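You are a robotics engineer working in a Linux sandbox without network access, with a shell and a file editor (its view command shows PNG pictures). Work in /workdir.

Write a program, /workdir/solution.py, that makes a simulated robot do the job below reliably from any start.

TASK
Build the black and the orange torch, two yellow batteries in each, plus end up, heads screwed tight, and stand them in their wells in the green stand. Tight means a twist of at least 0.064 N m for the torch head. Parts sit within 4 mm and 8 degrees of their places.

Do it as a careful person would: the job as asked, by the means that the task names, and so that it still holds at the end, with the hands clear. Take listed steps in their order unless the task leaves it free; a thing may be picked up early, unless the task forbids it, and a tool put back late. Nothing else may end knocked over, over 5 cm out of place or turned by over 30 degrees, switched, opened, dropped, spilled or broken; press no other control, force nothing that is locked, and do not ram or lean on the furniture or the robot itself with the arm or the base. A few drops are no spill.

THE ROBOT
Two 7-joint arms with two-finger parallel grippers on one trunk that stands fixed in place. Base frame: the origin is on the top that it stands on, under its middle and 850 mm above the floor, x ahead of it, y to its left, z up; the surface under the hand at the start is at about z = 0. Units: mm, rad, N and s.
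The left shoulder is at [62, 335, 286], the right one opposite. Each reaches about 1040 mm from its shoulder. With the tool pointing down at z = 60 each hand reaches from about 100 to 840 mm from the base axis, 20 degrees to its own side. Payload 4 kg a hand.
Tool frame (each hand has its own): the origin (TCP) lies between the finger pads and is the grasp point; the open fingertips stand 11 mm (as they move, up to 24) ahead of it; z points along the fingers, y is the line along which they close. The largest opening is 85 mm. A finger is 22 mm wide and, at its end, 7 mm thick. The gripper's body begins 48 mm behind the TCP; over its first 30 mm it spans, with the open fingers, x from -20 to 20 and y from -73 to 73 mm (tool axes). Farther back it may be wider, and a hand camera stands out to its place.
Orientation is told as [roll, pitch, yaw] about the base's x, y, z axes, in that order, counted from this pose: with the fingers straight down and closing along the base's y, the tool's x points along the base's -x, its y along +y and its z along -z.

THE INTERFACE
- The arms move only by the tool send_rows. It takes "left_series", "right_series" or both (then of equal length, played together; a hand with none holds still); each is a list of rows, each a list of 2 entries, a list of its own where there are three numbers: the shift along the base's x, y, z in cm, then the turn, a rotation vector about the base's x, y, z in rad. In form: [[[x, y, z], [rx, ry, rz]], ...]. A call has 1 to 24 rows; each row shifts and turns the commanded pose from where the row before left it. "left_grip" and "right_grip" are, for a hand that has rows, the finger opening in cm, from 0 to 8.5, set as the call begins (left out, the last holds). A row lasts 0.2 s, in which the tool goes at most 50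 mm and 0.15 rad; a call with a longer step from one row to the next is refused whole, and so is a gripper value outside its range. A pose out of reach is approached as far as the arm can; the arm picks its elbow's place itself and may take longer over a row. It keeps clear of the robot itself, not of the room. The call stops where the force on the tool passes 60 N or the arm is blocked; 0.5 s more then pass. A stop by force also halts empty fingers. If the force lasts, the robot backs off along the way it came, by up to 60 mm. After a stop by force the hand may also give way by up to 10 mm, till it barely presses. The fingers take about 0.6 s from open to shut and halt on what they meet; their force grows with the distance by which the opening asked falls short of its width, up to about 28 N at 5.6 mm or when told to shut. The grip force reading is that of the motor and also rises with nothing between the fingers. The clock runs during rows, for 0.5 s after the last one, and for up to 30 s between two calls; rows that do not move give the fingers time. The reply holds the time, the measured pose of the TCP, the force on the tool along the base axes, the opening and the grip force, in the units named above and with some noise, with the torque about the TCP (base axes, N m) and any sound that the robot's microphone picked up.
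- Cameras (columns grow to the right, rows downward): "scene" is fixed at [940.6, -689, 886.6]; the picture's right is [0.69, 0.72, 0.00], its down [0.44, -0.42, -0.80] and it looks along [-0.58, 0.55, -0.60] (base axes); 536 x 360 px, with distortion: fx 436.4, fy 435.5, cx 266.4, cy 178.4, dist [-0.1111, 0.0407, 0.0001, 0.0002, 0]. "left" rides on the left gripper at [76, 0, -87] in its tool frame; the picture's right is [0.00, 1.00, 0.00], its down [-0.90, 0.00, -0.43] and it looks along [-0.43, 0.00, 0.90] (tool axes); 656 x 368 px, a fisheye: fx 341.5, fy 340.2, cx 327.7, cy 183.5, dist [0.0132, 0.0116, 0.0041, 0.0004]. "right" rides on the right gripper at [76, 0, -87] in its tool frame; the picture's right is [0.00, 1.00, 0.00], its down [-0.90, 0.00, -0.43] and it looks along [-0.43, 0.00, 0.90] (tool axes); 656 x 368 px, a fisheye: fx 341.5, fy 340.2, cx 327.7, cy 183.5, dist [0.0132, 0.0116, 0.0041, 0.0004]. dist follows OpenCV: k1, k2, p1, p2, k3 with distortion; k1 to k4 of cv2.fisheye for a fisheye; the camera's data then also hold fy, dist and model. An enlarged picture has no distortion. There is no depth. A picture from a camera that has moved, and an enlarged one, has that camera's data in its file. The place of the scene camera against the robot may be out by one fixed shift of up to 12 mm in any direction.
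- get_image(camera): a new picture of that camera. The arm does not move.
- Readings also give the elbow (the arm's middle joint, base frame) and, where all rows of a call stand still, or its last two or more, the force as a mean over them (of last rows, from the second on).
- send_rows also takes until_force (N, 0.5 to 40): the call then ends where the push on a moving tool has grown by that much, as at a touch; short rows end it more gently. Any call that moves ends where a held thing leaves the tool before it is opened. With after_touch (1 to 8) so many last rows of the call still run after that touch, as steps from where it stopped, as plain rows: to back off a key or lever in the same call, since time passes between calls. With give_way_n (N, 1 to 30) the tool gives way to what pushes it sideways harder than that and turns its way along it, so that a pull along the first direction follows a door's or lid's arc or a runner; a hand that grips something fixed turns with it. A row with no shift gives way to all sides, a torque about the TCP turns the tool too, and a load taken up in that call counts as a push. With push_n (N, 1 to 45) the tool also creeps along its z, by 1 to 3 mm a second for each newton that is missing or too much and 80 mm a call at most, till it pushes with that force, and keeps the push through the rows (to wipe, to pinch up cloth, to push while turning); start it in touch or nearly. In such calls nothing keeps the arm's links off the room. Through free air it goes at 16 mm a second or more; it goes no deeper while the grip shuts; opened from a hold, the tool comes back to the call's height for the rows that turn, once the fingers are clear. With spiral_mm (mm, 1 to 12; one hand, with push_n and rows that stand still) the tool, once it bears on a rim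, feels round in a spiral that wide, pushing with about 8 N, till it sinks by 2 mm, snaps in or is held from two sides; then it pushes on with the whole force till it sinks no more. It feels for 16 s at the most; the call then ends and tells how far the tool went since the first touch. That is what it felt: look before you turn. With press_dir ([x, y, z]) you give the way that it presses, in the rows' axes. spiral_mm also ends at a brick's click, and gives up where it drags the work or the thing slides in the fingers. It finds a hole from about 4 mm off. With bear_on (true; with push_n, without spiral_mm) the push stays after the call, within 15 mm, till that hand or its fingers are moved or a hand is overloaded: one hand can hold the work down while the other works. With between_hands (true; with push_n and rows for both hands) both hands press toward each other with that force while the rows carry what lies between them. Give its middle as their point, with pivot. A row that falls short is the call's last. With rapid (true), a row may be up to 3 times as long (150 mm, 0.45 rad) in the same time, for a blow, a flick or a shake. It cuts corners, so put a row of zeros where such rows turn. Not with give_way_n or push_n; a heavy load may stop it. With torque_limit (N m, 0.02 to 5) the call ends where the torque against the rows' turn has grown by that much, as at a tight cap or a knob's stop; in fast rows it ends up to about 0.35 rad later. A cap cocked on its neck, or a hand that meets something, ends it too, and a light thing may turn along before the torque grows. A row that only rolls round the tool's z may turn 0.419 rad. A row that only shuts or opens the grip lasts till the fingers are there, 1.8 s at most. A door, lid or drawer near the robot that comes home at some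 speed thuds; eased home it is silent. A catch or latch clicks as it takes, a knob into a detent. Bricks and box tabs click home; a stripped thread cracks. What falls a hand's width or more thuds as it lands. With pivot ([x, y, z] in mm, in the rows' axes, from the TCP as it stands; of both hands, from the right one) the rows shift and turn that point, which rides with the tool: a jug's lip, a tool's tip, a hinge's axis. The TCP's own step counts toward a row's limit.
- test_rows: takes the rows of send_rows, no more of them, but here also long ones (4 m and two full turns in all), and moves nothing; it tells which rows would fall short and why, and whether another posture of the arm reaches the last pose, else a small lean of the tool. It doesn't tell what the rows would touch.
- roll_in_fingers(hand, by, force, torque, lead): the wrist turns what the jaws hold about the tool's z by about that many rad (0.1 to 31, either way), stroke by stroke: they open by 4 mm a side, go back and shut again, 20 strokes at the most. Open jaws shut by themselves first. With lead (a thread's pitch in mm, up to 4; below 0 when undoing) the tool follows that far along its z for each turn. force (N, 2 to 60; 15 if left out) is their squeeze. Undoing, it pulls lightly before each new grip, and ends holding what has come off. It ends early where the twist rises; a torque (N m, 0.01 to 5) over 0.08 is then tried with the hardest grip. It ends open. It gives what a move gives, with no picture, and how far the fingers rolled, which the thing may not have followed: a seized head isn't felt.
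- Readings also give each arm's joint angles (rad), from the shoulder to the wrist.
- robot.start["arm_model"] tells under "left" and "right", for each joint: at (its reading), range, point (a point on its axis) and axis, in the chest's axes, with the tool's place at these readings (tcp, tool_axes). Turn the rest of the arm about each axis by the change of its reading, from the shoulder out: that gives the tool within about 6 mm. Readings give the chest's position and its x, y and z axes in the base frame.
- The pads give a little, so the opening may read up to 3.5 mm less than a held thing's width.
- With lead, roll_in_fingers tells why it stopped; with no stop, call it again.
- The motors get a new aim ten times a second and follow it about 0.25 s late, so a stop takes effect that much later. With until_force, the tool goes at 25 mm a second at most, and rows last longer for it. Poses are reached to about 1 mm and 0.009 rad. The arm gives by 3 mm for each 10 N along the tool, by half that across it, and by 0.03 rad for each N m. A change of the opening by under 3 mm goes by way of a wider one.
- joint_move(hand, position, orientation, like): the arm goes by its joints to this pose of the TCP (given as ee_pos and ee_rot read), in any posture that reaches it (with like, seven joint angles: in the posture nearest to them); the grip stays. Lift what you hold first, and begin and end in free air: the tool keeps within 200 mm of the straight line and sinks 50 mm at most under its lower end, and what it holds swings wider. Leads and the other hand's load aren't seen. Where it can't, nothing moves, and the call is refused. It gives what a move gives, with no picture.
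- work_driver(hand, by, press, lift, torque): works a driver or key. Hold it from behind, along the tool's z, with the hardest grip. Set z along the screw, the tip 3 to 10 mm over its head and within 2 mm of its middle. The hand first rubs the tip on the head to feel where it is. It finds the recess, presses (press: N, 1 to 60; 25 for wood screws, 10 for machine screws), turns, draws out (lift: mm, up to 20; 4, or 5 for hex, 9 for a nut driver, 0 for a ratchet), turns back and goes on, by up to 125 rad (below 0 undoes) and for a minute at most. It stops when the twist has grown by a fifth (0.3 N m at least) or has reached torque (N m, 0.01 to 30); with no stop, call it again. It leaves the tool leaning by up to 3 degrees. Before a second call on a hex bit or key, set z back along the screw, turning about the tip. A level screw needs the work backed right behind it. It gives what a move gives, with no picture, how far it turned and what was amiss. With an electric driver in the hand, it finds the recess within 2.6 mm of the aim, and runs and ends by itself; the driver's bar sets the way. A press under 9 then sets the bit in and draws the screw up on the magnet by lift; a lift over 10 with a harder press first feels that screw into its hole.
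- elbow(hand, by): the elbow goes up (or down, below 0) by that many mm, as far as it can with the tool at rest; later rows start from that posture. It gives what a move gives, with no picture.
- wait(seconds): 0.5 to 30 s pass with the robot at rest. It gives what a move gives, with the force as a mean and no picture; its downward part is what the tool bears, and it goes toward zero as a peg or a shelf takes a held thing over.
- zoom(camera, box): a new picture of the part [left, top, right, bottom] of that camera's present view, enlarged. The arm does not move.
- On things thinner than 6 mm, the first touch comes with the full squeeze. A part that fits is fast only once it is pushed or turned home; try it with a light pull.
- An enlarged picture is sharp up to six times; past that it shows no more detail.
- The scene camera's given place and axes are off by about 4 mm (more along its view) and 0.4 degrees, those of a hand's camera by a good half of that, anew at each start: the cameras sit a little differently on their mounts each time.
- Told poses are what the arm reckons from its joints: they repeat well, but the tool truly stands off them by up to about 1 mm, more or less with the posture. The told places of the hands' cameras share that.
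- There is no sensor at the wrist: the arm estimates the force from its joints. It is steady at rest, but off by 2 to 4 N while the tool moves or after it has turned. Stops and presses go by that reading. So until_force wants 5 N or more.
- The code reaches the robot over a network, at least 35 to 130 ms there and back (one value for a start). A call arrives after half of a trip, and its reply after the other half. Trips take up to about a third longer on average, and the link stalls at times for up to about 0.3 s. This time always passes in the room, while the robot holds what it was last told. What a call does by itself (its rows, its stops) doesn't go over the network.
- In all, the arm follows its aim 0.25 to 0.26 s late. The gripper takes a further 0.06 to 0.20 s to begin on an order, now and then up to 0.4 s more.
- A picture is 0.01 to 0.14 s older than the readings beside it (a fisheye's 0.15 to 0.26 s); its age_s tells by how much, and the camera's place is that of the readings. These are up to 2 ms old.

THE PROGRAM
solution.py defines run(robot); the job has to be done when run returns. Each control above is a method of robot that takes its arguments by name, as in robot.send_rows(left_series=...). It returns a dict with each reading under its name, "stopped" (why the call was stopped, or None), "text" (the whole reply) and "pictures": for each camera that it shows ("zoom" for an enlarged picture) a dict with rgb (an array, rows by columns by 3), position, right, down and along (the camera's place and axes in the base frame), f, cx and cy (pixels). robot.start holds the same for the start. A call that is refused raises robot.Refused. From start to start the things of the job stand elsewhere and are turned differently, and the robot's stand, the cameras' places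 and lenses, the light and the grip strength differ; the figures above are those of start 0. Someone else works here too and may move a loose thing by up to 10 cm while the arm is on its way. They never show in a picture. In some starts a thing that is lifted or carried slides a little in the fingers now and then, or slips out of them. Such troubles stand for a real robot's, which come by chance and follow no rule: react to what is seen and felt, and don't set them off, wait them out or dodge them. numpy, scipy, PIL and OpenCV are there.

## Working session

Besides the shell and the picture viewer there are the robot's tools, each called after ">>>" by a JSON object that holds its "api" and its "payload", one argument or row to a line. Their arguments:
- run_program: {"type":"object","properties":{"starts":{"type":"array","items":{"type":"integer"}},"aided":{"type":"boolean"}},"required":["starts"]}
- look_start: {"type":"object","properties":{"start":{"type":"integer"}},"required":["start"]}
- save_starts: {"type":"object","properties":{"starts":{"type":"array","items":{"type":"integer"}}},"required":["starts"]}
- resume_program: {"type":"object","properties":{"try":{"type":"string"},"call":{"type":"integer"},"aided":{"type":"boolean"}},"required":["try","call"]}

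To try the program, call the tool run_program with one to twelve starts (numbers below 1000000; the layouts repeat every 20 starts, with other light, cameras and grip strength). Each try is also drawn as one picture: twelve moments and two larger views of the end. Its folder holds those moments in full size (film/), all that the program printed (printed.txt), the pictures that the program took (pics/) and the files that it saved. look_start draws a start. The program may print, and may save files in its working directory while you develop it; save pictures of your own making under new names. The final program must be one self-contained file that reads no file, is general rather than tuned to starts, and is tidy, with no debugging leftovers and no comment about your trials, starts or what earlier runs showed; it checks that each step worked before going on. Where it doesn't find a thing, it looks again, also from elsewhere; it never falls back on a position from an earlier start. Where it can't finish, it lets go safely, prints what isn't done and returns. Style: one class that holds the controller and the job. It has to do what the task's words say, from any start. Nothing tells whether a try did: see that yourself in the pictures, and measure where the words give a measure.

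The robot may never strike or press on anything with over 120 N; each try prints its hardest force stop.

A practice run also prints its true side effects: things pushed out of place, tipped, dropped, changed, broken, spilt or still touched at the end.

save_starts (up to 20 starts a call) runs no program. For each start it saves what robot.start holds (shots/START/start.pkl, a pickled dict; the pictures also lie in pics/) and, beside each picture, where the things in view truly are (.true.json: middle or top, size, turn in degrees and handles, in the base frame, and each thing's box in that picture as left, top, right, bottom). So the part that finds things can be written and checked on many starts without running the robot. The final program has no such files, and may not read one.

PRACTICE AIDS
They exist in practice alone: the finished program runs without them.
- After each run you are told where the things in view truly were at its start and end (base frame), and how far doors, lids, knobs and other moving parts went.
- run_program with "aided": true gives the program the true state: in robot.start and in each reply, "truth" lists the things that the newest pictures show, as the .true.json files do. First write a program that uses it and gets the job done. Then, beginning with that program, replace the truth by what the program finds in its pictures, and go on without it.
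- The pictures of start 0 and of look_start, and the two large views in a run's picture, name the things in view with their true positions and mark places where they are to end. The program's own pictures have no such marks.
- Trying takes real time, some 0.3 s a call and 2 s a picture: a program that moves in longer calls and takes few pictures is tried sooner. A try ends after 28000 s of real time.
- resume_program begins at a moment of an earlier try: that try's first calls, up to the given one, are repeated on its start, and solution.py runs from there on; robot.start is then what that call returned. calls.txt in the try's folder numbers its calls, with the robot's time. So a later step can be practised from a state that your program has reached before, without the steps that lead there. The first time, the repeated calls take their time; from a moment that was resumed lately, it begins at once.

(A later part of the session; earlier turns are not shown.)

```bash
cd /workdir && cat src/b_vision.py src/c_control.py
```

```text
# Vision. A view is a picture with its camera's lens, place ('eye') and axes.

def project(view, points):
    """The pixels (..., 2) at which a view shows points."""
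    x, y, z = np.moveaxis((points - view['eye']) @ view['axes'], -1, 0)
    k = view.get('dist')
    if view.get('model') == 'fisheye':
        r = np.hypot(x, y) + 1e-9
        t = np.minimum(np.arctan2(r, z), 1.5)
        scale = t * (1 + k[0] * t ** 2 + k[1] * t ** 4 + k[2] * t ** 6 + k[3] * t ** 8) / r
    else:
        scale = 1 / np.maximum(z, 1.0)
        if k is not None:
            r2 = np.minimum((x * x + y * y) * scale ** 2, 2.0)
            scale = scale * (1 + k[0] * r2 + k[1] * r2 ** 2)
    return np.stack([view['cx'] + view['f'] * x * scale, view['cy'] + view.get('fy', view['f']) * y * scale], -1)


def pixels_per_mm(view, point):
    return view['f'] / norm(point - view['eye'])


def inside(view, pixels):
    rows, columns = view['rgb'].shape[:2]
    return np.all((pixels >= 2) & (pixels <= [columns - 3, rows - 3]), axis=-1)


def sample(image, pixels):
    """The image's values at pixels (n, m, 2)."""
    pixels = pixels.astype(np.float32)
    return cv2.remap(image, pixels[..., 0], pixels[..., 1], cv2.INTER_LINEAR, borderMode=cv2.BORDER_REPLICATE)


def sample_planes(planes, plane, pixels):
    """The values at pixels (n, m, 2), each of the n rows in its own colour plane."""
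    values = np.empty(pixels.shape[:2], np.float32)
    for index in np.unique(plane):
        values[plane == index] = sample(planes[index], pixels[plane == index])
    return values


def colour_planes(rgb):
    """Brightness, yellowness and orangeness of a picture."""
    red, green, blue = cv2.split(cv2.GaussianBlur(rgb.astype(np.float32), (0, 0), 1.0))
    return [0.5 * np.log((red + green + blue) / 3 + 12),
            (np.minimum(red, green) - blue) / (np.minimum(red, green) + blue + 30),
            (red - green) / (red + green + 30)]


def colour_map(view, height):
    """Where each colour shows on a level over the bench, on a 2 mm grid: the places, and a mask for each colour."""
    x, y = np.meshgrid(np.arange(-150.0, 800, 2), np.arange(-750.0, 800, 2), indexing='ij')
    places = np.dstack([x, y, np.full_like(x, height)])
    pixels = project(view, places)
    shown = inside(view, pixels)
    if not shown.any():
        return places, dict.fromkeys(('yellow', 'orange', 'green', 'black'), shown)
    rgb = sample(view['rgb'], pixels).astype(np.float32)
    bench = rgb[shown]
    white = np.median(bench[bench.min(axis=1) >= np.percentile(bench.min(axis=1), 70)], axis=0) + 1
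    hue, saturation, value = cv2.split(cv2.cvtColor(rgb / white, cv2.COLOR_RGB2HSV))
    vivid = shown & (saturation > 0.4) & (value > 0.15)
    return places, {'yellow': vivid & (hue > 33) & (hue < 58), 'orange': vivid & (hue > 8) & (hue <= 33),
                    'green': shown & (saturation > 0.22) & (value > 0.15) & (hue > 100) & (hue < 175),
                    'black': shown & (value < 0.45) & (saturation < 0.4)}


def behind(eye, points, spheres):
    """Which points are hidden from eye by any of the spheres."""
    sight, centres = (points - eye)[..., None, :], spheres[:, :3] - eye
    nearest = sight * np.clip(dot(sight, centres) / dot(sight, sight), 0, 1)[..., None]
    return np.any(norm(nearest - centres) < spheres[:, 3], axis=-1)


def hidden(view, points):
    """Which points the fingers of the camera's own hand, or the view's 'cover' of spheres, hide."""
    if 'tcp' not in view:
        return np.zeros(len(points), bool)
    half, tip = view['opening'] / 2, fingertip(view['opening'])
    eye, ends = (view['eye'] - view['tcp']) @ view['tool'], (points - view['tcp']) @ view['tool']
    lengths = np.minimum(np.linspace(50, 160, 40)[:, None], norm(ends - eye))
    x, y, z = np.moveaxis(eye + unit(ends - eye) * lengths[..., None], -1, 0)
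    pad = (np.abs(x) < 12.5) & (np.abs(y) > half - 0.7) & (np.abs(y) < half + 15) & (z < tip + 1.5)
    link = (np.abs(x) < 21) & (np.abs(y) > half - 8) & (np.abs(y) < 75) & (z < tip - 38)
    return np.any(pad | link, axis=0) | behind(view['eye'], points, view.get('cover', np.zeros((0, 4))))


def contour(outline, top, axis, eye):
    """The points of an outline that face eye: places, tangents, outward directions, planes and signs."""
    toward = across(eye - top + 1e-6, axis)
    sideways = np.cross(axis, toward)
    distance, height = dot(eye - top, toward), dot(eye - top, axis)
    pieces = [(np.zeros((0, 3)),) * 3 + (np.zeros(0, int),) * 2]
    for kind, radius, level, plane, sign, *more in outline:
        flank = np.arccos(radius / max(distance, radius))
        facing = 1 if level > -12 else -1
        face_shows = facing * (height - level) > 0.25 * distance
        if kind == 'ring' and face_shows:
            first, last = 0.05, 2 * np.pi - 0.05
        elif kind == 'near' and face_shows:
            first, last = -1.3, 1.3
        elif kind == 'end' and facing * (height - level) > 0:
            first, last = flank + 0.2, 2 * np.pi - flank - 0.2
        elif kind in ('end', 'band', 'side') and flank > 0.6:
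            first, last = 0.15 - flank, flank - 0.15
        else:
            continue
        if kind == 'side':
            count = int(min((level - more[0]) * distance / np.hypot(distance, height), 40))
            angles, levels = np.repeat([-flank, flank], count), np.tile(np.linspace(level, more[0], count), 2)
        else:
            angles = np.linspace(first, last, int((last - first) * max(radius, 6) / 1.3))
            levels = np.full(len(angles), level)
        radial = np.outer(np.cos(angles), toward) + np.outer(np.sin(angles), sideways)
        if kind == 'ring' and more:
            depth, mouth = more
            sight = radius * radial + (distance * toward - radius * radial) * depth / abs(height - level)
            radial, levels = radial[norm(sight) < mouth], levels[norm(sight) < mouth]
        tangent = 0 * radial + axis if kind == 'side' else np.cross(axis, radial)
        out = {'band': 0 * radial - axis, 'end': radial + facing * axis}.get(kind, radial)
        pieces.append((top + np.outer(levels, axis) + radius * radial, tangent, out,
                       np.full(len(out), plane), np.full(len(out), sign)))
    return [np.concatenate(column) for column in zip(*pieces)]


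def contour_in(view, outline, top, axis):
    """The contour's points that a view shows, with their pixels, pixel normals, planes and signs."""
    points, tangent, out, plane, sign = contour(outline, top, axis, view['eye'])
    pixels = project(view, points)
    normal = unit(project(view, points + 0.1 * tangent) - pixels)[:, ::-1] * [1, -1]
    normal *= np.sign(dot(normal, project(view, points + 0.1 * out) - pixels))[:, None]
    shown = inside(view, pixels) & ~hidden(view, points)
    return points[shown], pixels[shown], normal[shown], plane[shown], sign[shown]


def match(view, outline, guesses, blur):
    """Tries guesses (top, axis, shifts) of an outline's place. Returns the best one's score, top and axis.

    Each point counts for it where it lies on an edge that is blur (mm) wide, and against it where not.
    """
    width = max(1.0, blur * pixels_per_mm(view, guesses[0][0]))
    planes = {row[3]: cv2.GaussianBlur(view['planes'][row[3]], (0, 0), 0.7 * width) for row in outline}
    best = -np.inf, guesses[0][0], guesses[0][1]
    for top, axis, shifts in guesses:
        points, _, normal, plane, sign = contour_in(view, outline, top, axis)
        if len(points) < 20:
            continue
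        pixels, step = project(view, points[:, None] + shifts), width * normal[:, None]
        slope = sample_planes(planes, plane, pixels + step) - sample_planes(planes, plane, pixels - step)
        slope = np.where(sign[:, None] == 0, np.abs(slope), slope * sign[:, None])
        scores = np.sum(np.tanh(slope / 0.15) - 0.3, axis=0)
        if scores.max() > best[0]:
            best = scores.max(), top + shifts[np.argmax(scores)], axis
    return best


def edge_points(view, outline, top, axis, reach):
    """The strongest edge within reach (mm) of each contour point: points, normals, edge pixels, strengths."""
    points, pixels, normal, plane, sign = contour_in(view, outline, top, axis)
    width = max(3.0, reach * pixels_per_mm(view, top))
    steps = np.arange(-width - 1.5, width + 1.51, 0.5)
    values = sample_planes(view['planes'], plane, pixels[:, None] + steps[None, :, None] * normal[:, None])
    slope = values[:, 6:] - values[:, :-6]
    slope = np.where(sign[:, None] == 0, np.abs(slope), slope * sign[:, None])
    best = np.argmax(slope * (1 - 0.4 * (steps[3:-3] / width) ** 2), axis=1)
    return points, normal, pixels + steps[3:-3][best][:, None] * normal, slope[np.arange(len(points)), best]


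def remounted(view, error):
    """The view with its camera shifted (mm) and turned (rad) in the tool frame."""
    tool = view['tool']
    return dict(view, eye=view['eye'] + tool @ error[:3], axes=turn(tool @ error[3:]) @ view['axes'])


MOUNT_SPREAD = np.array([2.5, 2.5, 2.5, 0.004, 0.004, 0.004])


@dataclass
class Fit:
    """Where an outline was found, the share of it that lies on edges, and so many points in all."""
    top: np.ndarray
    axis: np.ndarray
    share: float
    count: int
    mount: np.ndarray

    @property
    def score(self):
        return (self.share - 0.4) * self.count


def fit(views, outline, top, axis, shifts, turns, mount=False, reaches=(1.5, 0.8, 0.5)):
    """Fits an outline to the edges in views, from top and axis.

    The three shifts (mm) and two turns (rotation vectors) tell by about how much it may be off.
    With mount, the camera's error of mounting is fitted too.
    """
    def unpack(x):
        seen = [remounted(view, x[5:] * MOUNT_SPREAD) for view in views] if mount else views
        return top + x[:3] @ shifts, turn(x[3:5] @ turns), seen

    def misses(x, matches):
        centre, rotation, seen = unpack(x)
        return np.concatenate([dot(project(view, centre + local @ rotation.T) - found, normal) / scale
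                               for view, (local, normal, found, scale) in zip(seen, matches)])

    def cost(x, matches):
        miss = misses(x, matches) / 0.15
        return np.concatenate([0.3 * np.sign(miss) * np.sqrt(np.log1p(miss ** 2)), x])

    x = np.zeros(11 if mount else 5)
    for reach in reaches:
        centre, rotation, seen = unpack(x)
        matches, count = [], 0
        for view in seen:
            points, normal, found, strength = edge_points(view, outline, centre, rotation @ axis, reach)
            good = strength > 0.025
            count += len(points)
            matches.append(((points[good] - centre) @ rotation, normal[good], found[good], pixels_per_mm(view, centre)))
        x = least_squares(cost, x, args=(matches,), x_scale='jac', max_nfev=25).x
    centre, rotation, _ = unpack(x)
    tolerance = max(0.4, norm(views[0]['eye'] - centre) / 600)
    share = np.sum(np.abs(misses(x, matches)) < tolerance) / max(count, 40)
    return Fit(centre, rotation @ axis, share, count, x[5:] * MOUNT_SPREAD if mount else np.zeros(6))


def fit_standing(view, outline, top, axis, span):
    """Finds an outline of known level and axis within span (mm) of where it is expected."""
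    plane = square_to(axis)
    for reach, step in ((span, 1.2), (2.0, 0.5)):
        top = match(view, outline, [(top, axis, grid(*(reach * plane), step=step))], step)[1]
    return fit([view], outline, top, axis, np.vstack([20 * plane, 0.2 * axis]), 0.002 * plane)


def fit_lying(view, outline, top, axis, length, span, sweep):
    """Finds the outline of a lying part within span (mm) and sweep (rad) of where it is expected."""
    for reach, arc, step in ((span, sweep, 1.5), (3.0, 5 / length, 0.7)):
        middle, shifts = top - axis * length / 2, grid([reach, 0, 0], [0, reach, 0], step=step)
        axes = turn(grid(arc * UP, step=3 * step / length)) @ axis
        _, top, axis = match(view, outline, [(middle + a * length / 2, a, shifts) for a in axes], step)
    return fit([view], outline, top, axis, np.diag([20, 20, 0.7]), np.array([0.3 * UP, 0.02 * np.cross(UP, axis)]))


def find_tab(view, top, axis):
    """The direction of the brass tab on a barrel's rim, which lies over its switch; None if it does not show."""
    directions = around(axis, 180)
    points = top + np.array([14.5, 15.2])[:, None, None] * directions
    green = sample(view['rgb'], project(view, points))[..., 1].astype(float).min(axis=0)
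    green[hidden(view, points[0])] = np.median(green)
    smooth = np.convolve(np.tile(green, 3), np.hanning(11)[1:-1] / 5, 'same')[180:360]
    peak = np.argmax(smooth)
    if smooth[peak] < 1.3 * np.median(green) + 5:
        return None
    weights = np.maximum(green - (smooth[peak] + np.median(green)) / 2, 0) * (directions @ directions[peak] > 0.95)
    return unit(weights @ directions)


# The things of the job

@dataclass(eq=False)
class Part:
    """A round part, told by the middle of its top face and the direction from its foot to its top.

    top is None while its place is not known; it is then sought from `near` on. key is the direction of a
    barrel's switch, and sunk how deep the part sits in something.
    """
    colour: str
    kind: str
    top: np.ndarray = None
    axis: np.ndarray = field(default_factory=UP.copy)
    key: np.ndarray = None
    sunk: float = 0.0
    near: np.ndarray = None

    def __str__(self):
        return f'{self.colour} {self.kind}'

    @property
    def radius(self):
        return SIZES[self.kind][0]

    @property
    def length(self):
        return SIZES[self.kind][1]

    @property
    def middle(self):
        return self.top - self.axis * self.length / 2

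    @property
    def foot(self):
        return self.top - self.axis * self.length

    @property
    def lying(self):
        return abs(self.axis[2]) < 0.7

    @property
    def way_out(self):
        return self.axis if self.sunk else UP

    @property
    def outline(self):
        """What shows of the part: of one that sits in something, only its top."""
        shown = {'barrel': 'rim'}.get(self.kind, 'lens') if self.sunk else self.kind
        return OUTLINES[f'{self.colour} {shown}']

    def spheres(self):
        first, last = self.radius * 0.7, self.length - self.radius * 0.7
        levels = np.linspace(first, max(first, last), int(1.5 * self.length / self.radius) + 1)
        return np.column_stack([self.top - np.outer(levels, self.axis), np.full(len(levels), self.radius * 1.1)])

    def carried(self, position, axes):
        """This part, which is told in the tool frame, in the base frame."""
        return replace(self, top=position + axes @ self.top, axis=axes @ self.axis,
                       key=None if self.key is None else axes @ self.key)

    def gripped(self, position, axes):
        """This part in the frame of a tool at this pose."""
        return self.carried(-axes.T @ position, axes.T)

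    def tool_poses(self, top, axis, keys):
        """Tool poses that bring this part, told in the tool frame, to top and axis, turned toward each of keys."""
< truncated lines 324-460 >
...n roll + 2 * np.pi * np.round((joint - roll) / (2 * np.pi))

    def rolled(self, hand, position, along, roll):
        """The tool's axes for a direction and an angle of the last joint."""
        zero = across(self.posture(hand, position, along)[2], along)
        roll = np.asarray(roll)[..., None]
        return frame(along, np.cos(roll) * zero + np.sin(roll) * np.cross(along, zero))

    def reach_margin(self, hand, position, axes):
        """How far (roughly in mm) the poses are from the limits of the shoulder, the elbow and the wrist."""
        along = axes[..., 2]
        elbow, wrist, fore = self.posture(hand, position, along)
        span = wrist - self.shoulder[hand]
        length, bend = norm(span), angle(fore, along)
        twist = angle(np.cross(elbow - self.shoulder[hand], fore), np.cross(fore, along))
        return np.min([length - 252, self.links[0] + self.links[1] - 18 - length, 200 * (1.98 - bend),
                       200 * (bend - 0.3), 200 * (1.9 - twist), norm(span[..., :2]) - 110,
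                       200 * (2.4 - np.abs(np.arctan2(span[..., 1], span[..., 0])))], axis=0)

    def in_reach(self, hand, position, axes, margin=4.0):
        return (self.reach_margin(hand, position, axes) > margin) & (np.abs(self.roll(hand, position, axes)) < ROLL_LIMIT)

    def arm_spheres(self, hand, position, axes, opening, elbow=None):
        """Spheres (..., n, 4) that cover the hand and, as the last six, the forearm at these poses."""
        planned, wrist, _ = self.posture(hand, position, axes[..., 2])
        elbow = planned if elbow is None else elbow
        centres = wrist[..., None, :] + np.linspace(0.15, 1, 6)[:, None] * (elbow - wrist)[..., None, :]
        forearm = np.concatenate([centres, np.full(centres.shape[:-1] + (1,), 62.0)], axis=-1)
        return np.concatenate([placed(hand_spheres(opening), position, axes), forearm], axis=-2)

    def loose_spheres(self, ignore=()):
        return [part.spheres() for part in self.parts
                if part.top is not None and part not in ignore and not self.holder(part)]

    def clearance(self, hand, position, axes, opening, ignore=(), load=None, other_arm=False):
        """The least gap from the arm, and from a load (a part in the tool frame), to all else."""
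        spheres = self.arm_spheres(hand, position, axes, opening)
        gap = box_gaps(spheres[..., :-6, :], MOUNTS)
        if load:
            spheres = np.concatenate([spheres, placed(load.spheres(), position, axes)], axis=-2)
        gap = np.min([gap, box_gaps(spheres, self.boxes), (spheres[..., 2] - spheres[..., 3]).min(axis=-1)], axis=0)
        things = self.loose_spheres(ignore)
        if other_arm:
            other = OTHER[hand]
            arm = self.arm_spheres(other, self.position(other), self.axes(other), self.opening(other),
                                   np.array(self.state[other + '_elbow']))
            things.append(arm + [0, 0, 0, 15])
        return np.minimum(gap, sphere_gaps(spheres, np.concatenate(things))) if things else gap

    def room(self, hand, positions, axes, opening, ignore=(), load=None):
        """The clearance at each of the poses; -inf where one is out of reach."""
        gaps, able = np.full(len(positions), -np.inf), self.in_reach(hand, positions, axes)
        if able.any():
            gaps[able] = self.clearance(hand, positions[able], axes[able], opening, ignore, load)
        return gaps

    def strain(self, hand, positions, axes):
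        """A cost for poses near the limits of the arm's reach."""
        return (3 * np.maximum(0, 1 - self.reach_margin(hand, positions, axes) / 40)
                + 2 * np.maximum(0, np.abs(self.roll(hand, positions, axes)) - 2.2))

    def effort(self, hand, positions, axes):
        """A cost of getting to these poses, by which to choose between otherwise equal ones."""
        return (self.strain(hand, positions, axes) + norm(positions - self.position(hand)) / 600 + 1.0 * (hand in self.parked)
                + 0.2 * np.abs(self.roll(hand, positions, axes) - self.present_roll(hand)))

    # Moves

    def play(self, hand, positions, axes, **options):
        """Sends the rows that lead through these poses. Returns why the robot stopped, or None."""
        self.parked.discard(hand)
        positions = np.vstack([self.position(hand), positions])
        axes = np.concatenate([self.axes(hand)[None], axes])
        turns = Rotation.from_matrix(axes[1:] @ np.swapaxes(axes[:-1], 1, 2)).as_rotvec()
        rows = np.stack([np.diff(positions, axis=0) / 10, turns], axis=1).tolist()
        for first in range(0, len(rows), 24):
            stopped = self.call('send_rows', **{hand + '_series': rows[first:first + 24]}, **options)['stopped']
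            self.check_hold(hand)
            if stopped:
                return stopped
        return None

    def line(self, hand, position, axes=None, step=30.0, **options):
        """Moves straight to a pose. Returns why the robot stopped, or None."""
        start, begin = self.position(hand), self.axes(hand)
        rotation = np.zeros(3) if axes is None else Rotation.from_matrix(axes @ begin.T).as_rotvec()
        count = int(max(norm(position - start) / step, norm(rotation) / 0.12)) + 1
        shares = np.arange(1, count + 1)[:, None] / count
        return self.play(hand, start + shares * (position - start), turn(shares * rotation) @ begin, **options)

    def move(self, hand, position, axes=None, step=30.0):
        """Moves straight to a pose, which nothing should hinder."""
        stopped = self.line(hand, position, axes, step)
        if stopped:
            raise Trouble(f'the {hand} arm was stopped: {stopped}')

    def shift(self, hand, by, step=30.0):
        self.move(hand, self.position(hand) + by, step=step)

    def settle(self, hand, position, axes, along):
        """Moves straight to a pose and works off what is left of the error across a direction."""
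        self.move(hand, position, axes)
        for _ in range(2):
            miss = aside(position - self.position(hand), along)
            if norm(miss) < 0.45 and angle(self.axes(hand)[:, 2], axes[:, 2]) < 0.007:
                break
            self.move(hand, self.position(hand) + 0.7 * miss, axes)

    def grip(self, hand, opening):
        if abs(opening - self.opening(hand)) > 2:
            self.call('send_rows', **{hand + '_series': [STILL], hand + '_grip': min(opening, 85.0) / 10})

    def release(self, hand, extra=16.0):
        part, self.held[hand], self.hold[hand] = self.held[hand], None, None
        self.grip(hand, 2 * part.radius + extra)

    def check_hold(self, hand):
        """Raises if what the hand held has left it."""
        part = self.held[hand]
        if part and (self.opening(hand) < min(2 * part.radius, 33) - 7 or 'left the tool' in str(self.state['stopped'])):
            part.near = self.load(hand).middle
            if part.top is not None and norm(aside(part.near - part.middle, part.axis)) > 15:
                part.top = None
            self.held[hand] = self.hold[hand] = None
            self.call('wait', seconds=2)
            raise Trouble(f'the {part} slipped from the {hand} hand')

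    def course(self, hand, corners, along, roll):
        """Poses close together along the corners; the tool turns on the way between the second and the last but one."""
        begin, first = self.axes(hand), self.present_roll(hand)
        legs = norm(np.diff(corners, axis=0))
        tilt = unit(np.cross(begin[:, 2], along)) * angle(begin[:, 2], along)
        turning = abs(roll - first) + norm(tilt)
        middle = legs[1:-1] + 1e-6
        costs = np.concatenate([legs[:1], middle * max(1, 200 * turning / middle.sum()), legs[-1:]]) + 1e-6
        marks = np.concatenate([[0], np.cumsum(costs)])
        at = np.concatenate([np.linspace(a, b, int((b - a) / 18) + 2)[1:] for a, b in zip(marks, marks[1:])])
        positions = np.column_stack([np.interp(at, marks, corners[:, k]) for k in range(3)])
        shares = np.interp(at, marks[[1, -2]], [0, 1])
        return positions, self.rolled(hand, positions, turn(np.outer(shares, tilt)) @ begin[:, 2],
                                      first + shares * (roll - first))

    def route(self, hand, position, axes):
        """The shortest of some ways to a pose that is in reach and clear all along, or None."""
        start, roll = self.position(hand), self.roll(hand, position, axes)
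        ways = []
        for lift in (0, 35, 70, 110, 160, 220, 290, 370):
            level = min(start[2], position[2]) + lift
            ends = [np.append(p[:2], max(p[2], level)) for p in (start, position)]
            height = max(ends[0][2], ends[1][2])
            detours = [[]] + [[[x, y, height]] for x in (180, 270, 360)
                              for y in (start[1], position[1], (start[1] + position[1]) / 2, 0.0)]
            detours += [[[x, start[1], height], [x, position[1], height]] for x in (200, 290, 370)]
            ways += [np.array([start, ends[0], *detour, ends[1], position]) for detour in detours]
        ways.sort(key=lambda way: norm(np.diff(way, axis=0)).sum() + 40 * len(way))

        def gaps(*poses):
            return self.clearance(hand, *poses, self.opening(hand), load=self.hold[hand], other_arm=True)

        ends = np.array([start, position]), np.array([self.axes(hand), axes])
        end_gaps, end_margins = gaps(*ends), self.reach_margin(hand, *ends)
        narrow = None
        for way in ways:
            positions, turned = self.course(hand, way, axes[:, 2], roll)
            away = norm(positions[:, None] - ends[0])
            least_margin = np.minimum(0, (end_margins - 5 + 0.1 * away).min(axis=1))
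            if np.any(self.reach_margin(hand, positions, turned) < least_margin):
                continue
            least_gap = (end_gaps - 1.5 + 0.12 * np.maximum(away - 60, 0)).min(axis=1)
            found = gaps(positions, turned)
            if np.all(found >= np.minimum(25, least_gap)):
                return positions, turned
            if narrow is None and np.all(found >= np.minimum(12, least_gap)):
                narrow = positions, turned
        return narrow

    def follow(self, hand, positions, axes):
        """Plays a course of close poses in rows of a safe length."""
        positions = np.vstack([self.position(hand), positions])
        turns = Rotation.from_matrix(np.concatenate([self.axes(hand)[None], axes]))
        steps = np.maximum(norm(np.diff(positions, axis=0)) / (32 if self.held[hand] else 44),
                           (turns[1:] * turns[:-1].inv()).magnitude() / 0.135) + 1e-6
        marks = np.concatenate([[0], np.cumsum(steps)])
        count = int(marks[-1] + 1) + 1
        weights = np.minimum(1, (np.minimum(np.arange(count), np.arange(count)[::-1]) + 1) / 2)
        at = np.minimum(np.cumsum(weights) / weights.sum(), 1) * marks[-1]
        stopped = self.play(hand, np.column_stack([np.interp(at, marks, positions[:, k]) for k in range(3)]),
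                            Slerp(marks, turns)(at).as_matrix())
        if stopped:
            raise Trouble(f'the {hand} arm was stopped: {stopped}')

    def go(self, hand, positions, axes, costs=None):
        """Takes the hand by a clear way to a pose, or to the cheapest of several that it can get to."""
        positions, axes = np.reshape(positions, (-1, 3)), np.reshape(axes, (-1, 3, 3))
        costs = np.zeros(1) if costs is None else costs
        for index in np.argsort(costs)[:min(5, np.isfinite(costs).sum())]:
            for _ in range(3):
                way = self.route(hand, positions[index], axes[index])
                if way is None:
                    break
                self.follow(hand, *way)
                turned = Rotation.from_matrix(axes[index] @ self.axes(hand).T).magnitude()
                if norm(positions[index] - self.position(hand)) < 4 and turned < 0.03:
                    return index
        raise Trouble(f'no clear way for the {hand} arm')

    def park(self, hand):
        """Takes a hand out of the other's way, to its own side."""
        if hand not in self.parked:
            places = np.array([[x, SIDE[hand] * 580, z] for x in (280.0, 350.0) for z in (300.0, 360.0)])
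            along = np.tile(-UP, (len(places), 1))
            axes = self.rolled(hand, places, along, np.full(len(places), np.clip(self.present_roll(hand), -2, 2)))
            self.go(hand, places, axes, np.arange(len(places)))
            self.parked.add(hand)

    def vantage(self, point, directions, distance, hands=HANDS):
        """Takes a camera to look at a point from one of these directions. Returns its hand."""
        options = []
        for hand in (hand for hand in hands if not self.held[hand]):
            sights = [[-np.sin(off), 0, np.cos(off)] for off in (0.05, 0.25, 0.5)]
            axes = np.concatenate([frame(-direction, around(direction, 16)) @ frame(sight, [1, 0, 0]).T
                                   for direction in directions for sight in sights])
            eyes = point + distance * np.repeat(directions, 16 * len(sights), axis=0)
            positions = eyes - axes @ self.camera[hand]['eye']
            costs = self.effort(hand, positions, axes) + 2 * angle(axes[:, :, 2], -UP)
            best = np.argsort(np.where(self.in_reach(hand, positions, axes), costs, np.inf))[:150]
            positions, axes, costs = positions[best], axes[best], costs[best]
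            costs[self.room(hand, positions, axes, self.opening(hand)) < 15] = np.inf
            options.append((costs.min(), hand, positions, axes, costs))
        _, hand, *poses = min(options, key=lambda option: option[0])
        if not np.isfinite(poses[2]).any():
            raise Trouble('no hand can look from there')
        self.park(OTHER[hand])
        self.go(hand, *poses)
        return hand

    def hover(self, hand, position, axes, outline, top, axis):
        """Goes to the pose, or a little to one side of it, so that the camera shows most of an outline."""
        sideways = across(axes[:, 0] - axes[:, 2] * 0.7, UP)
        offsets = np.array([0.0, -25, 25, -50, 50, -75, -100])
        positions, all_axes = position + np.outer(offsets, sideways), np.tile(axes, (len(offsets), 1, 1))
        costs = np.abs(offsets) / 400
        for index, place in enumerate(positions):
            lens = self.lens_at(hand, place, axes)
            if self.hold[hand]:
                lens['cover'] = self.hold[hand].carried(place, axes).spheres()
            costs[index] -= 0.01 * len(contour_in(lens, outline, top, axis)[0])
            costs[index] += max(0, 0.4 - angle(lens['eye'] - top, axis)) * any(row[0] == 'side' for row in outline)
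        gaps = self.room(hand, positions, all_axes, self.opening(hand), load=self.hold[hand])
        costs[(gaps < 12) & (offsets != 0)] = np.inf
        self.go(hand, positions, all_axes, costs)
```

```bash
cd /workdir && cat src/d_find.py
```

```text
    # Finding things

    def find_stand(self):
        """Finds the green stand and from it the bench's furniture. The hands keep high and near the robot."""
        for x in (290.0, 220.0, 150.0):
            for hand in HANDS:
                self.move(hand, self.position(hand) * [0, 1, 1] + [x, 0, 0])
            for camera in ('right', 'left', 'scene'):
                wells = self.spot_wells(camera)
                if wells is not None:
                    return self.lay_out(*wells)
        raise Trouble('the green stand is not to be seen')

    def spot_wells(self, camera):
        """The middles of the orange and the black well, or None if this camera does not show them."""
        places, masks = colour_map(self.picture(camera), WELL_TOP)
        radius = 2 * np.hypot(*np.mgrid[-20:21, -20:21])
        ring, disc = (np.abs(radius - 23.5) < 4).astype(float), (radius < 40).astype(float)
        rings = (cv2.filter2D(masks['orange'].astype(float), -1, 2 * ring / ring.sum() - 2 * disc / disc.sum())
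                 + cv2.filter2D(masks['green'].astype(float), -1, disc / disc.sum()))
        peak = np.unravel_index(np.argmax(rings), rings.shape)
        directions = around(UP, 90)
        cells = np.array(peak)[::-1] + np.linspace(15, 60, 30)[:, None, None] * directions[:, 1::-1]
        toward = directions[np.argmax(np.convolve(np.tile(sample(masks['green'].astype(np.float32), cells).sum(axis=0), 3),
                                                  np.hanning(15), 'same')[90:180])]
        guesses = places[peak] + np.outer([0, WELL_SPACING], toward)
        view = self.close_up(camera, guesses, 50)
        orange, black = (fit_standing(view, OUTLINES[name], guess, UP, 20)
                         for name, guess in zip(('orange well', 'black well'), guesses))
        if min(orange.share, black.share) < 0.5 or abs(norm(black.top - orange.top) - WELL_SPACING) > 4:
            return None
        return orange.top, black.top

    def lay_out(self, orange, black):
        """Places the bench's furniture from its two wells."""
        origin, yaw = (orange + black) * [0.5, 0.5, 0], angle_about(UP, np.array([0.0, 1.0, 0.0]), black - orange)
        axes = turn(yaw * UP)
        boxes = FURNITURE + [0, 0, 0, 0, yaw, 0]
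        boxes[:, :2] = origin[:2] + boxes[:, :2] @ axes[:2, :2].T
        self.boxes = np.vstack([MAST, boxes])
        self.wells = {colour: Seat(colour + ' well', top, UP, WELL_DEPTH, True)
                      for colour, top in (('orange', orange), ('black', black))}
        self.tube = Seat('tube', origin + axes @ TUBE_MOUTH, axes @ unit(TUBE_AXIS), 122 - FINGER_REACH - 4, False)
        self.nest = origin + axes @ NEST

    def calibrate(self, hand, name, top, axis):
        """Works out how the hand's camera sits, from views all round an outline of known level.

        Returns the outline's fit and the views.
        """
        outline, views, tops = OUTLINES[name], [], []
        self.park(OTHER[hand])
        way = 1 if self.present_roll(hand) < 0 else -1
        for roll, height in ((-2.3, 120), (-1.9, 50), (-0.5, 50), (0.9, 50), (1.3, 120)):
            rises, rolls = (values.ravel() for values in np.meshgrid(np.arange(0.0, 100, 20), [0, -0.25, 0.25]))
            positions = top + np.outer(height + rises, axis)
            axes = self.rolled(hand, positions, 0 * positions - axis, way * roll + rolls)
            clear = self.room(hand, positions, axes, self.opening(hand)) > 12
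            if clear.any():
                self.go(hand, positions, axes, np.where(clear, rises / 20 + 2 * np.abs(rolls), np.inf))
                view = self.close_up(hand, top, 36)
                found = fit_standing(view, outline, top, axis, 16)
                if found.share > 0.4:
                    views.append(view)
                    tops.append(top := found.top)
        if len(views) < 3:
            raise Trouble(f'the {name} is not to be seen')

        def misses(x):
            seen = [(project(remounted(view, x[3:] * MOUNT_SPREAD), top + x[:3]) - project(view, found))
                    / (0.15 * pixels_per_mm(view, found)) for view, found in zip(views, tops)]
            return np.concatenate(seen + [x[3:], [x[:3] @ axis / 0.3]])

        x = least_squares(misses, np.zeros(9)).x
        views = [remounted(view, x[3:] * MOUNT_SPREAD) for view in views]
        found = fit(views, outline, top + x[:3], axis, np.vstack([20 * square_to(axis), 0.3 * axis]),
                    0.005 * square_to(axis), mount=True)
        self.camera[hand] = remounted(dict(self.camera[hand], tool=np.eye(3)), x[3:] * MOUNT_SPREAD + found.mount)
        return found, [remounted(view, found.mount) for view in views]

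    def support(self, point):
        """The level of the bench, or of the furniture, under a point."""
        under = beyond_boxes(point, self.boxes)[:2].max(axis=0) < 0
        level = self.boxes[under, 5].max(initial=0)
        return level if level > 20 else 0.0

    def lookouts(self, near):
        """Yields cameras in turn, each from another place: first those that show a point, then all over the bench."""
        yield from (hand for hand in HANDS if hand not in self.parked)
        middle = self.wells['black'].top * [0, 0.5, 0]
        spots = [middle + [x, y, 0] for x in (170, 450) for y in (-60, 220)]
        looks = [(spot, 0 if spot[0] < 300 else 2) for spot in spots] + [(spot, side) for side in (1, 3) for spot in spots]
        if near is not None:
            looks = [(near * [1, 1, 0], side) for side in (2, 0, 1, 3)] + looks
        for spot, side in looks:
            bearings = side * np.pi / 2 + np.array([0, -0.4, 0.4])
            directions = unit(np.column_stack([np.cos(bearings), np.sin(bearings), np.full(3, 1.7)]))
            try:
                yield self.vantage(spot, directions, 440)
            except Trouble:
                continue

    def search(self, wanted):
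        """Looks from one place after another until the parts are found."""
        refused, near = [], wanted[0].near
        for camera in self.lookouts(near):
            view = self.picture(camera)
            places, masks = colour_map(view, 25.0)
            for colour in sorted({part.colour for part in wanted}):
                missing = [part for part in wanted if part.colour == colour]
                if colour == 'black' and near is not None and inside(view, project(view, near * [1, 1, 0])):
                    self.recognise(camera, near * [1, 1, 0] + 45 * UP, missing, 110)
                tries = 0
                for spot in self.patches(places, masks[colour], near):
                    missing = [part for part in missing if part.top is None]
                    if not missing or tries == 8:
                        break
                    if not self.explained(view, spot, colour) and sum(norm(spot - other) < 20 for other in refused) < 2:
                        tries += 1
                        if not self.recognise(camera, spot, missing, 16):
                            refused.append(spot)
            wanted = [part for part in wanted if part.top is None]
            if not wanted:
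                return
        raise Trouble('not to be found: ' + ', '.join(map(str, wanted)))

    @staticmethod
    def patches(places, mask, near):
        """The middles of the patches in a mask, the likeliest first."""
        cover = cv2.GaussianBlur(mask.astype(np.float32), (0, 0), 3.0)
        rank = np.where(cover > 0.45, cv2.GaussianBlur(cover, (0, 0), 3.0), -np.inf)
        if near is not None:
            rank -= norm(places - near) / 1500
        for _ in range(150):
            peak = np.unravel_index(np.argmax(rank), rank.shape)
            if not np.isfinite(rank[peak]):
                return
            yield places[peak]
            rank[max(peak[0] - 13, 0):peak[0] + 14, max(peak[1] - 13, 0):peak[1] + 14] = -np.inf

    def explained(self, view, spot, colour):
        """Whether what shows at a spot is a known part, the furniture or the robot."""
        rises = np.arange(0.0, 430, 6)
        sight = spot + np.outer((rises + 4 - spot[2]) / (view['eye'][2] - spot[2]), view['eye'] - spot)
        boxes = self.boxes[self.boxes[:, 5] > (20 if colour == 'black' else 38)]
        known = [spheres + [0, 0, 0, 5] for spheres in self.loose_spheres()]
        return (np.any(beyond_boxes(sight, boxes).max(axis=0) < 3) or hidden(view, spot[None])[0]
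                or bool(known) and behind(view['eye'], sight[0], np.concatenate(known)))

    def recognise(self, camera, spot, candidates, span):
        """Looks closely at a spot and gives its place to the one of the candidate parts that is there, if any."""
        view = self.close_up(camera, spot, span + 0.7 * max(part.length for part in candidates) + 15)
        ray = (view['eye'] - spot) / (view['eye'] - spot)[2]
        kinds = {part.kind: part for part in candidates if part.top is None}.values()
        floors = sorted({0.0, 36.0 * (self.support(spot + 25 * ray) > 0 or span > 50)})
        results = []
        for axes in ([UP], [-UP], around(UP, 48)):
            for part in kinds:
                for floor in floors:
                    found = self.try_poses(view, part, spot, ray, floor, axes, span)
                    middle = found.top - found.axis * part.length / 2
                    others = [other for other in self.parts if other.top is not None and not self.holder(other)]
                    if (found.share > 0.62 and abs(self.support(middle) - floor) < 5
                            and all(norm(other.middle - middle) > 20 for other in others)):
                        results.append((found, part))
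            if any(found.share > 0.8 and found.count > 80 for found, _ in results):
                break
        if results:
            found, part = max(results, key=lambda result: result[0].score)
            part.top, part.axis, part.key, part.sunk = found.top, found.axis, None, 0.0
        return bool(results)

    @staticmethod
    def try_poses(view, part, spot, ray, floor, axes, span):
        """The best fit of a part that rests on a floor, along one of these axes, where the ray through spot meets it."""
        outline, lying, guesses = OUTLINES[str(part)], len(axes) > 1, []
        level = floor + (min(part.radius, 19.0) if part.kind == 'torch' else part.radius) if lying else floor + part.length / 2
        for axis in axes:
            smear = (axis - ray * axis[2]) * part.length / 2 + [1e-3, 0, 0]
            shifts = grid(unit(smear) * max(norm(smear), span), span * np.cross(UP, unit(smear)), step=2.2)
            guesses.append((spot + ray * (level - spot[2]) + axis * part.length / 2, axis, shifts))
        if lying and span > 50:
            guesses = guesses[::4]
        _, top, axis = match(view, outline, guesses, 2.2)
        if lying:
            return fit_lying(view, outline, top, axis, part.length, 5, 0.15)
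        return fit_standing(view, outline, top, axis, 5)

    def examine(self, hand, part):
        """Measures a part anew from close by; it is lost if it is not about where it was."""
        outline = part.outline
        view = self.close_up(hand, [part.top] if part.sunk else [part.top, part.foot], part.radius + 18)
        if part.lying:
            found = max((fit_lying(view, outline, top, axis, part.length, 14, 0.25)
                         for top, axis in ((part.top, part.axis), (part.foot, -part.axis))), key=lambda f: f.score)
        else:
            found = fit_standing(view, outline, part.top, part.axis, 16)
        if found.share < 0.45:
            part.near, part.top = part.middle, None
            raise Trouble(f'the {part} is not where it was')
        part.top, part.axis = found.top, found.axis if part.lying else part.axis
        if part.kind == 'barrel':
            part.key = None if part.lying else find_tab(view, part.top, part.axis)

    def sits(self, part, seat, depth):
        """Looks, from up to three sides, whether the part sits in a seat, that deep."""
        top = seat.top + (part.length - depth) * seat.axis
        part.top, part.axis, part.sunk = top, seat.axis, depth
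        directions = unit(seat.axis + 0.4 * around(seat.axis, 12))
        for _ in range(3):
            view = self.close_up(self.vantage(top, directions, 180), top, part.radius + 14)
            found = fit_standing(view, part.outline, top, seat.axis, 7)
            if found.share > 0.55 and norm(found.top - top) < 4.5:
                part.top = found.top
                return True
            directions = directions[angle(directions, view['eye'] - top) > 0.3]
        part.near, part.top = top, None
        return False

    def count_batteries(self, barrel):
        """Looks down the bore: the higher the topmost battery's bright cap, the more of the bore it fills."""
        hand = self.vantage(barrel.top, barrel.axis[None], 170)
        view = self.close_up(hand, barrel.top, 26)
        found = fit_standing(view, barrel.outline, barrel.top, barrel.axis, 8)
        if found.share < 0.4:
            raise Trouble(f'the {barrel} is not to be seen')
        barrel.top = found.top
        directions, radii = around(barrel.axis, 48), np.arange(0.25, 14, 0.5)
        white = np.median(sample(view['rgb'], project(view, (barrel.top - 14 * barrel.axis + 19.5 * directions)[None]))[..., 1:])
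        bore = sample(view['rgb'], project(view, barrel.top + radii[:, None, None] * directions))[..., 1:].mean(axis=-1)
        filled = np.average(np.mean(bore > 0.55 * white, axis=1), weights=radii)
        return int(filled > 0.27) + int(filled > 0.66)

    def gauge(self, hand):
        """Measures how the part now sits in the hand. Returns whether that could be seen."""
        part, pivot, closing = self.load(hand), self.position(hand), self.axes(hand)[:, 1]
        view = self.close_up(hand, [part.top, part.foot], part.radius + 12)
        outline, side = OUTLINES[str(part)], np.cross(closing, part.axis)
        turns = np.array([0.03 * closing, 0.003 * side])
        found = fit([view], outline, part.top, part.axis, np.array([side, 0.2 * closing, 4 * part.axis]), turns,
                    reaches=(3.0, 1.5, 0.8, 0.5))
        if found.share < 0.7:
            shifts = grid(9 * side, 20 * part.axis, step=1.0)
            guesses = [(pivot + rotation @ (part.top - pivot), rotation @ part.axis, shifts)
                       for rotation in turn(grid(0.45 * closing, step=2 / part.length))]
            _, top, axis = match(view, outline, guesses, 1.0)
            slid = fit([view], outline, top, axis, np.array([4 * side, 0.2 * closing, 4 * axis]), 2 * turns)
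            found = slid if slid.share > found.share + 0.1 else found
        if found.share < 0.4:
            return False
        key = find_tab(view, found.top, found.axis) if part.kind == 'barrel' else None
        part = replace(part, top=found.top, axis=found.axis, key=part.key if key is None else key)
        self.hold[hand] = part.gripped(pivot, self.axes(hand))
        return True
```

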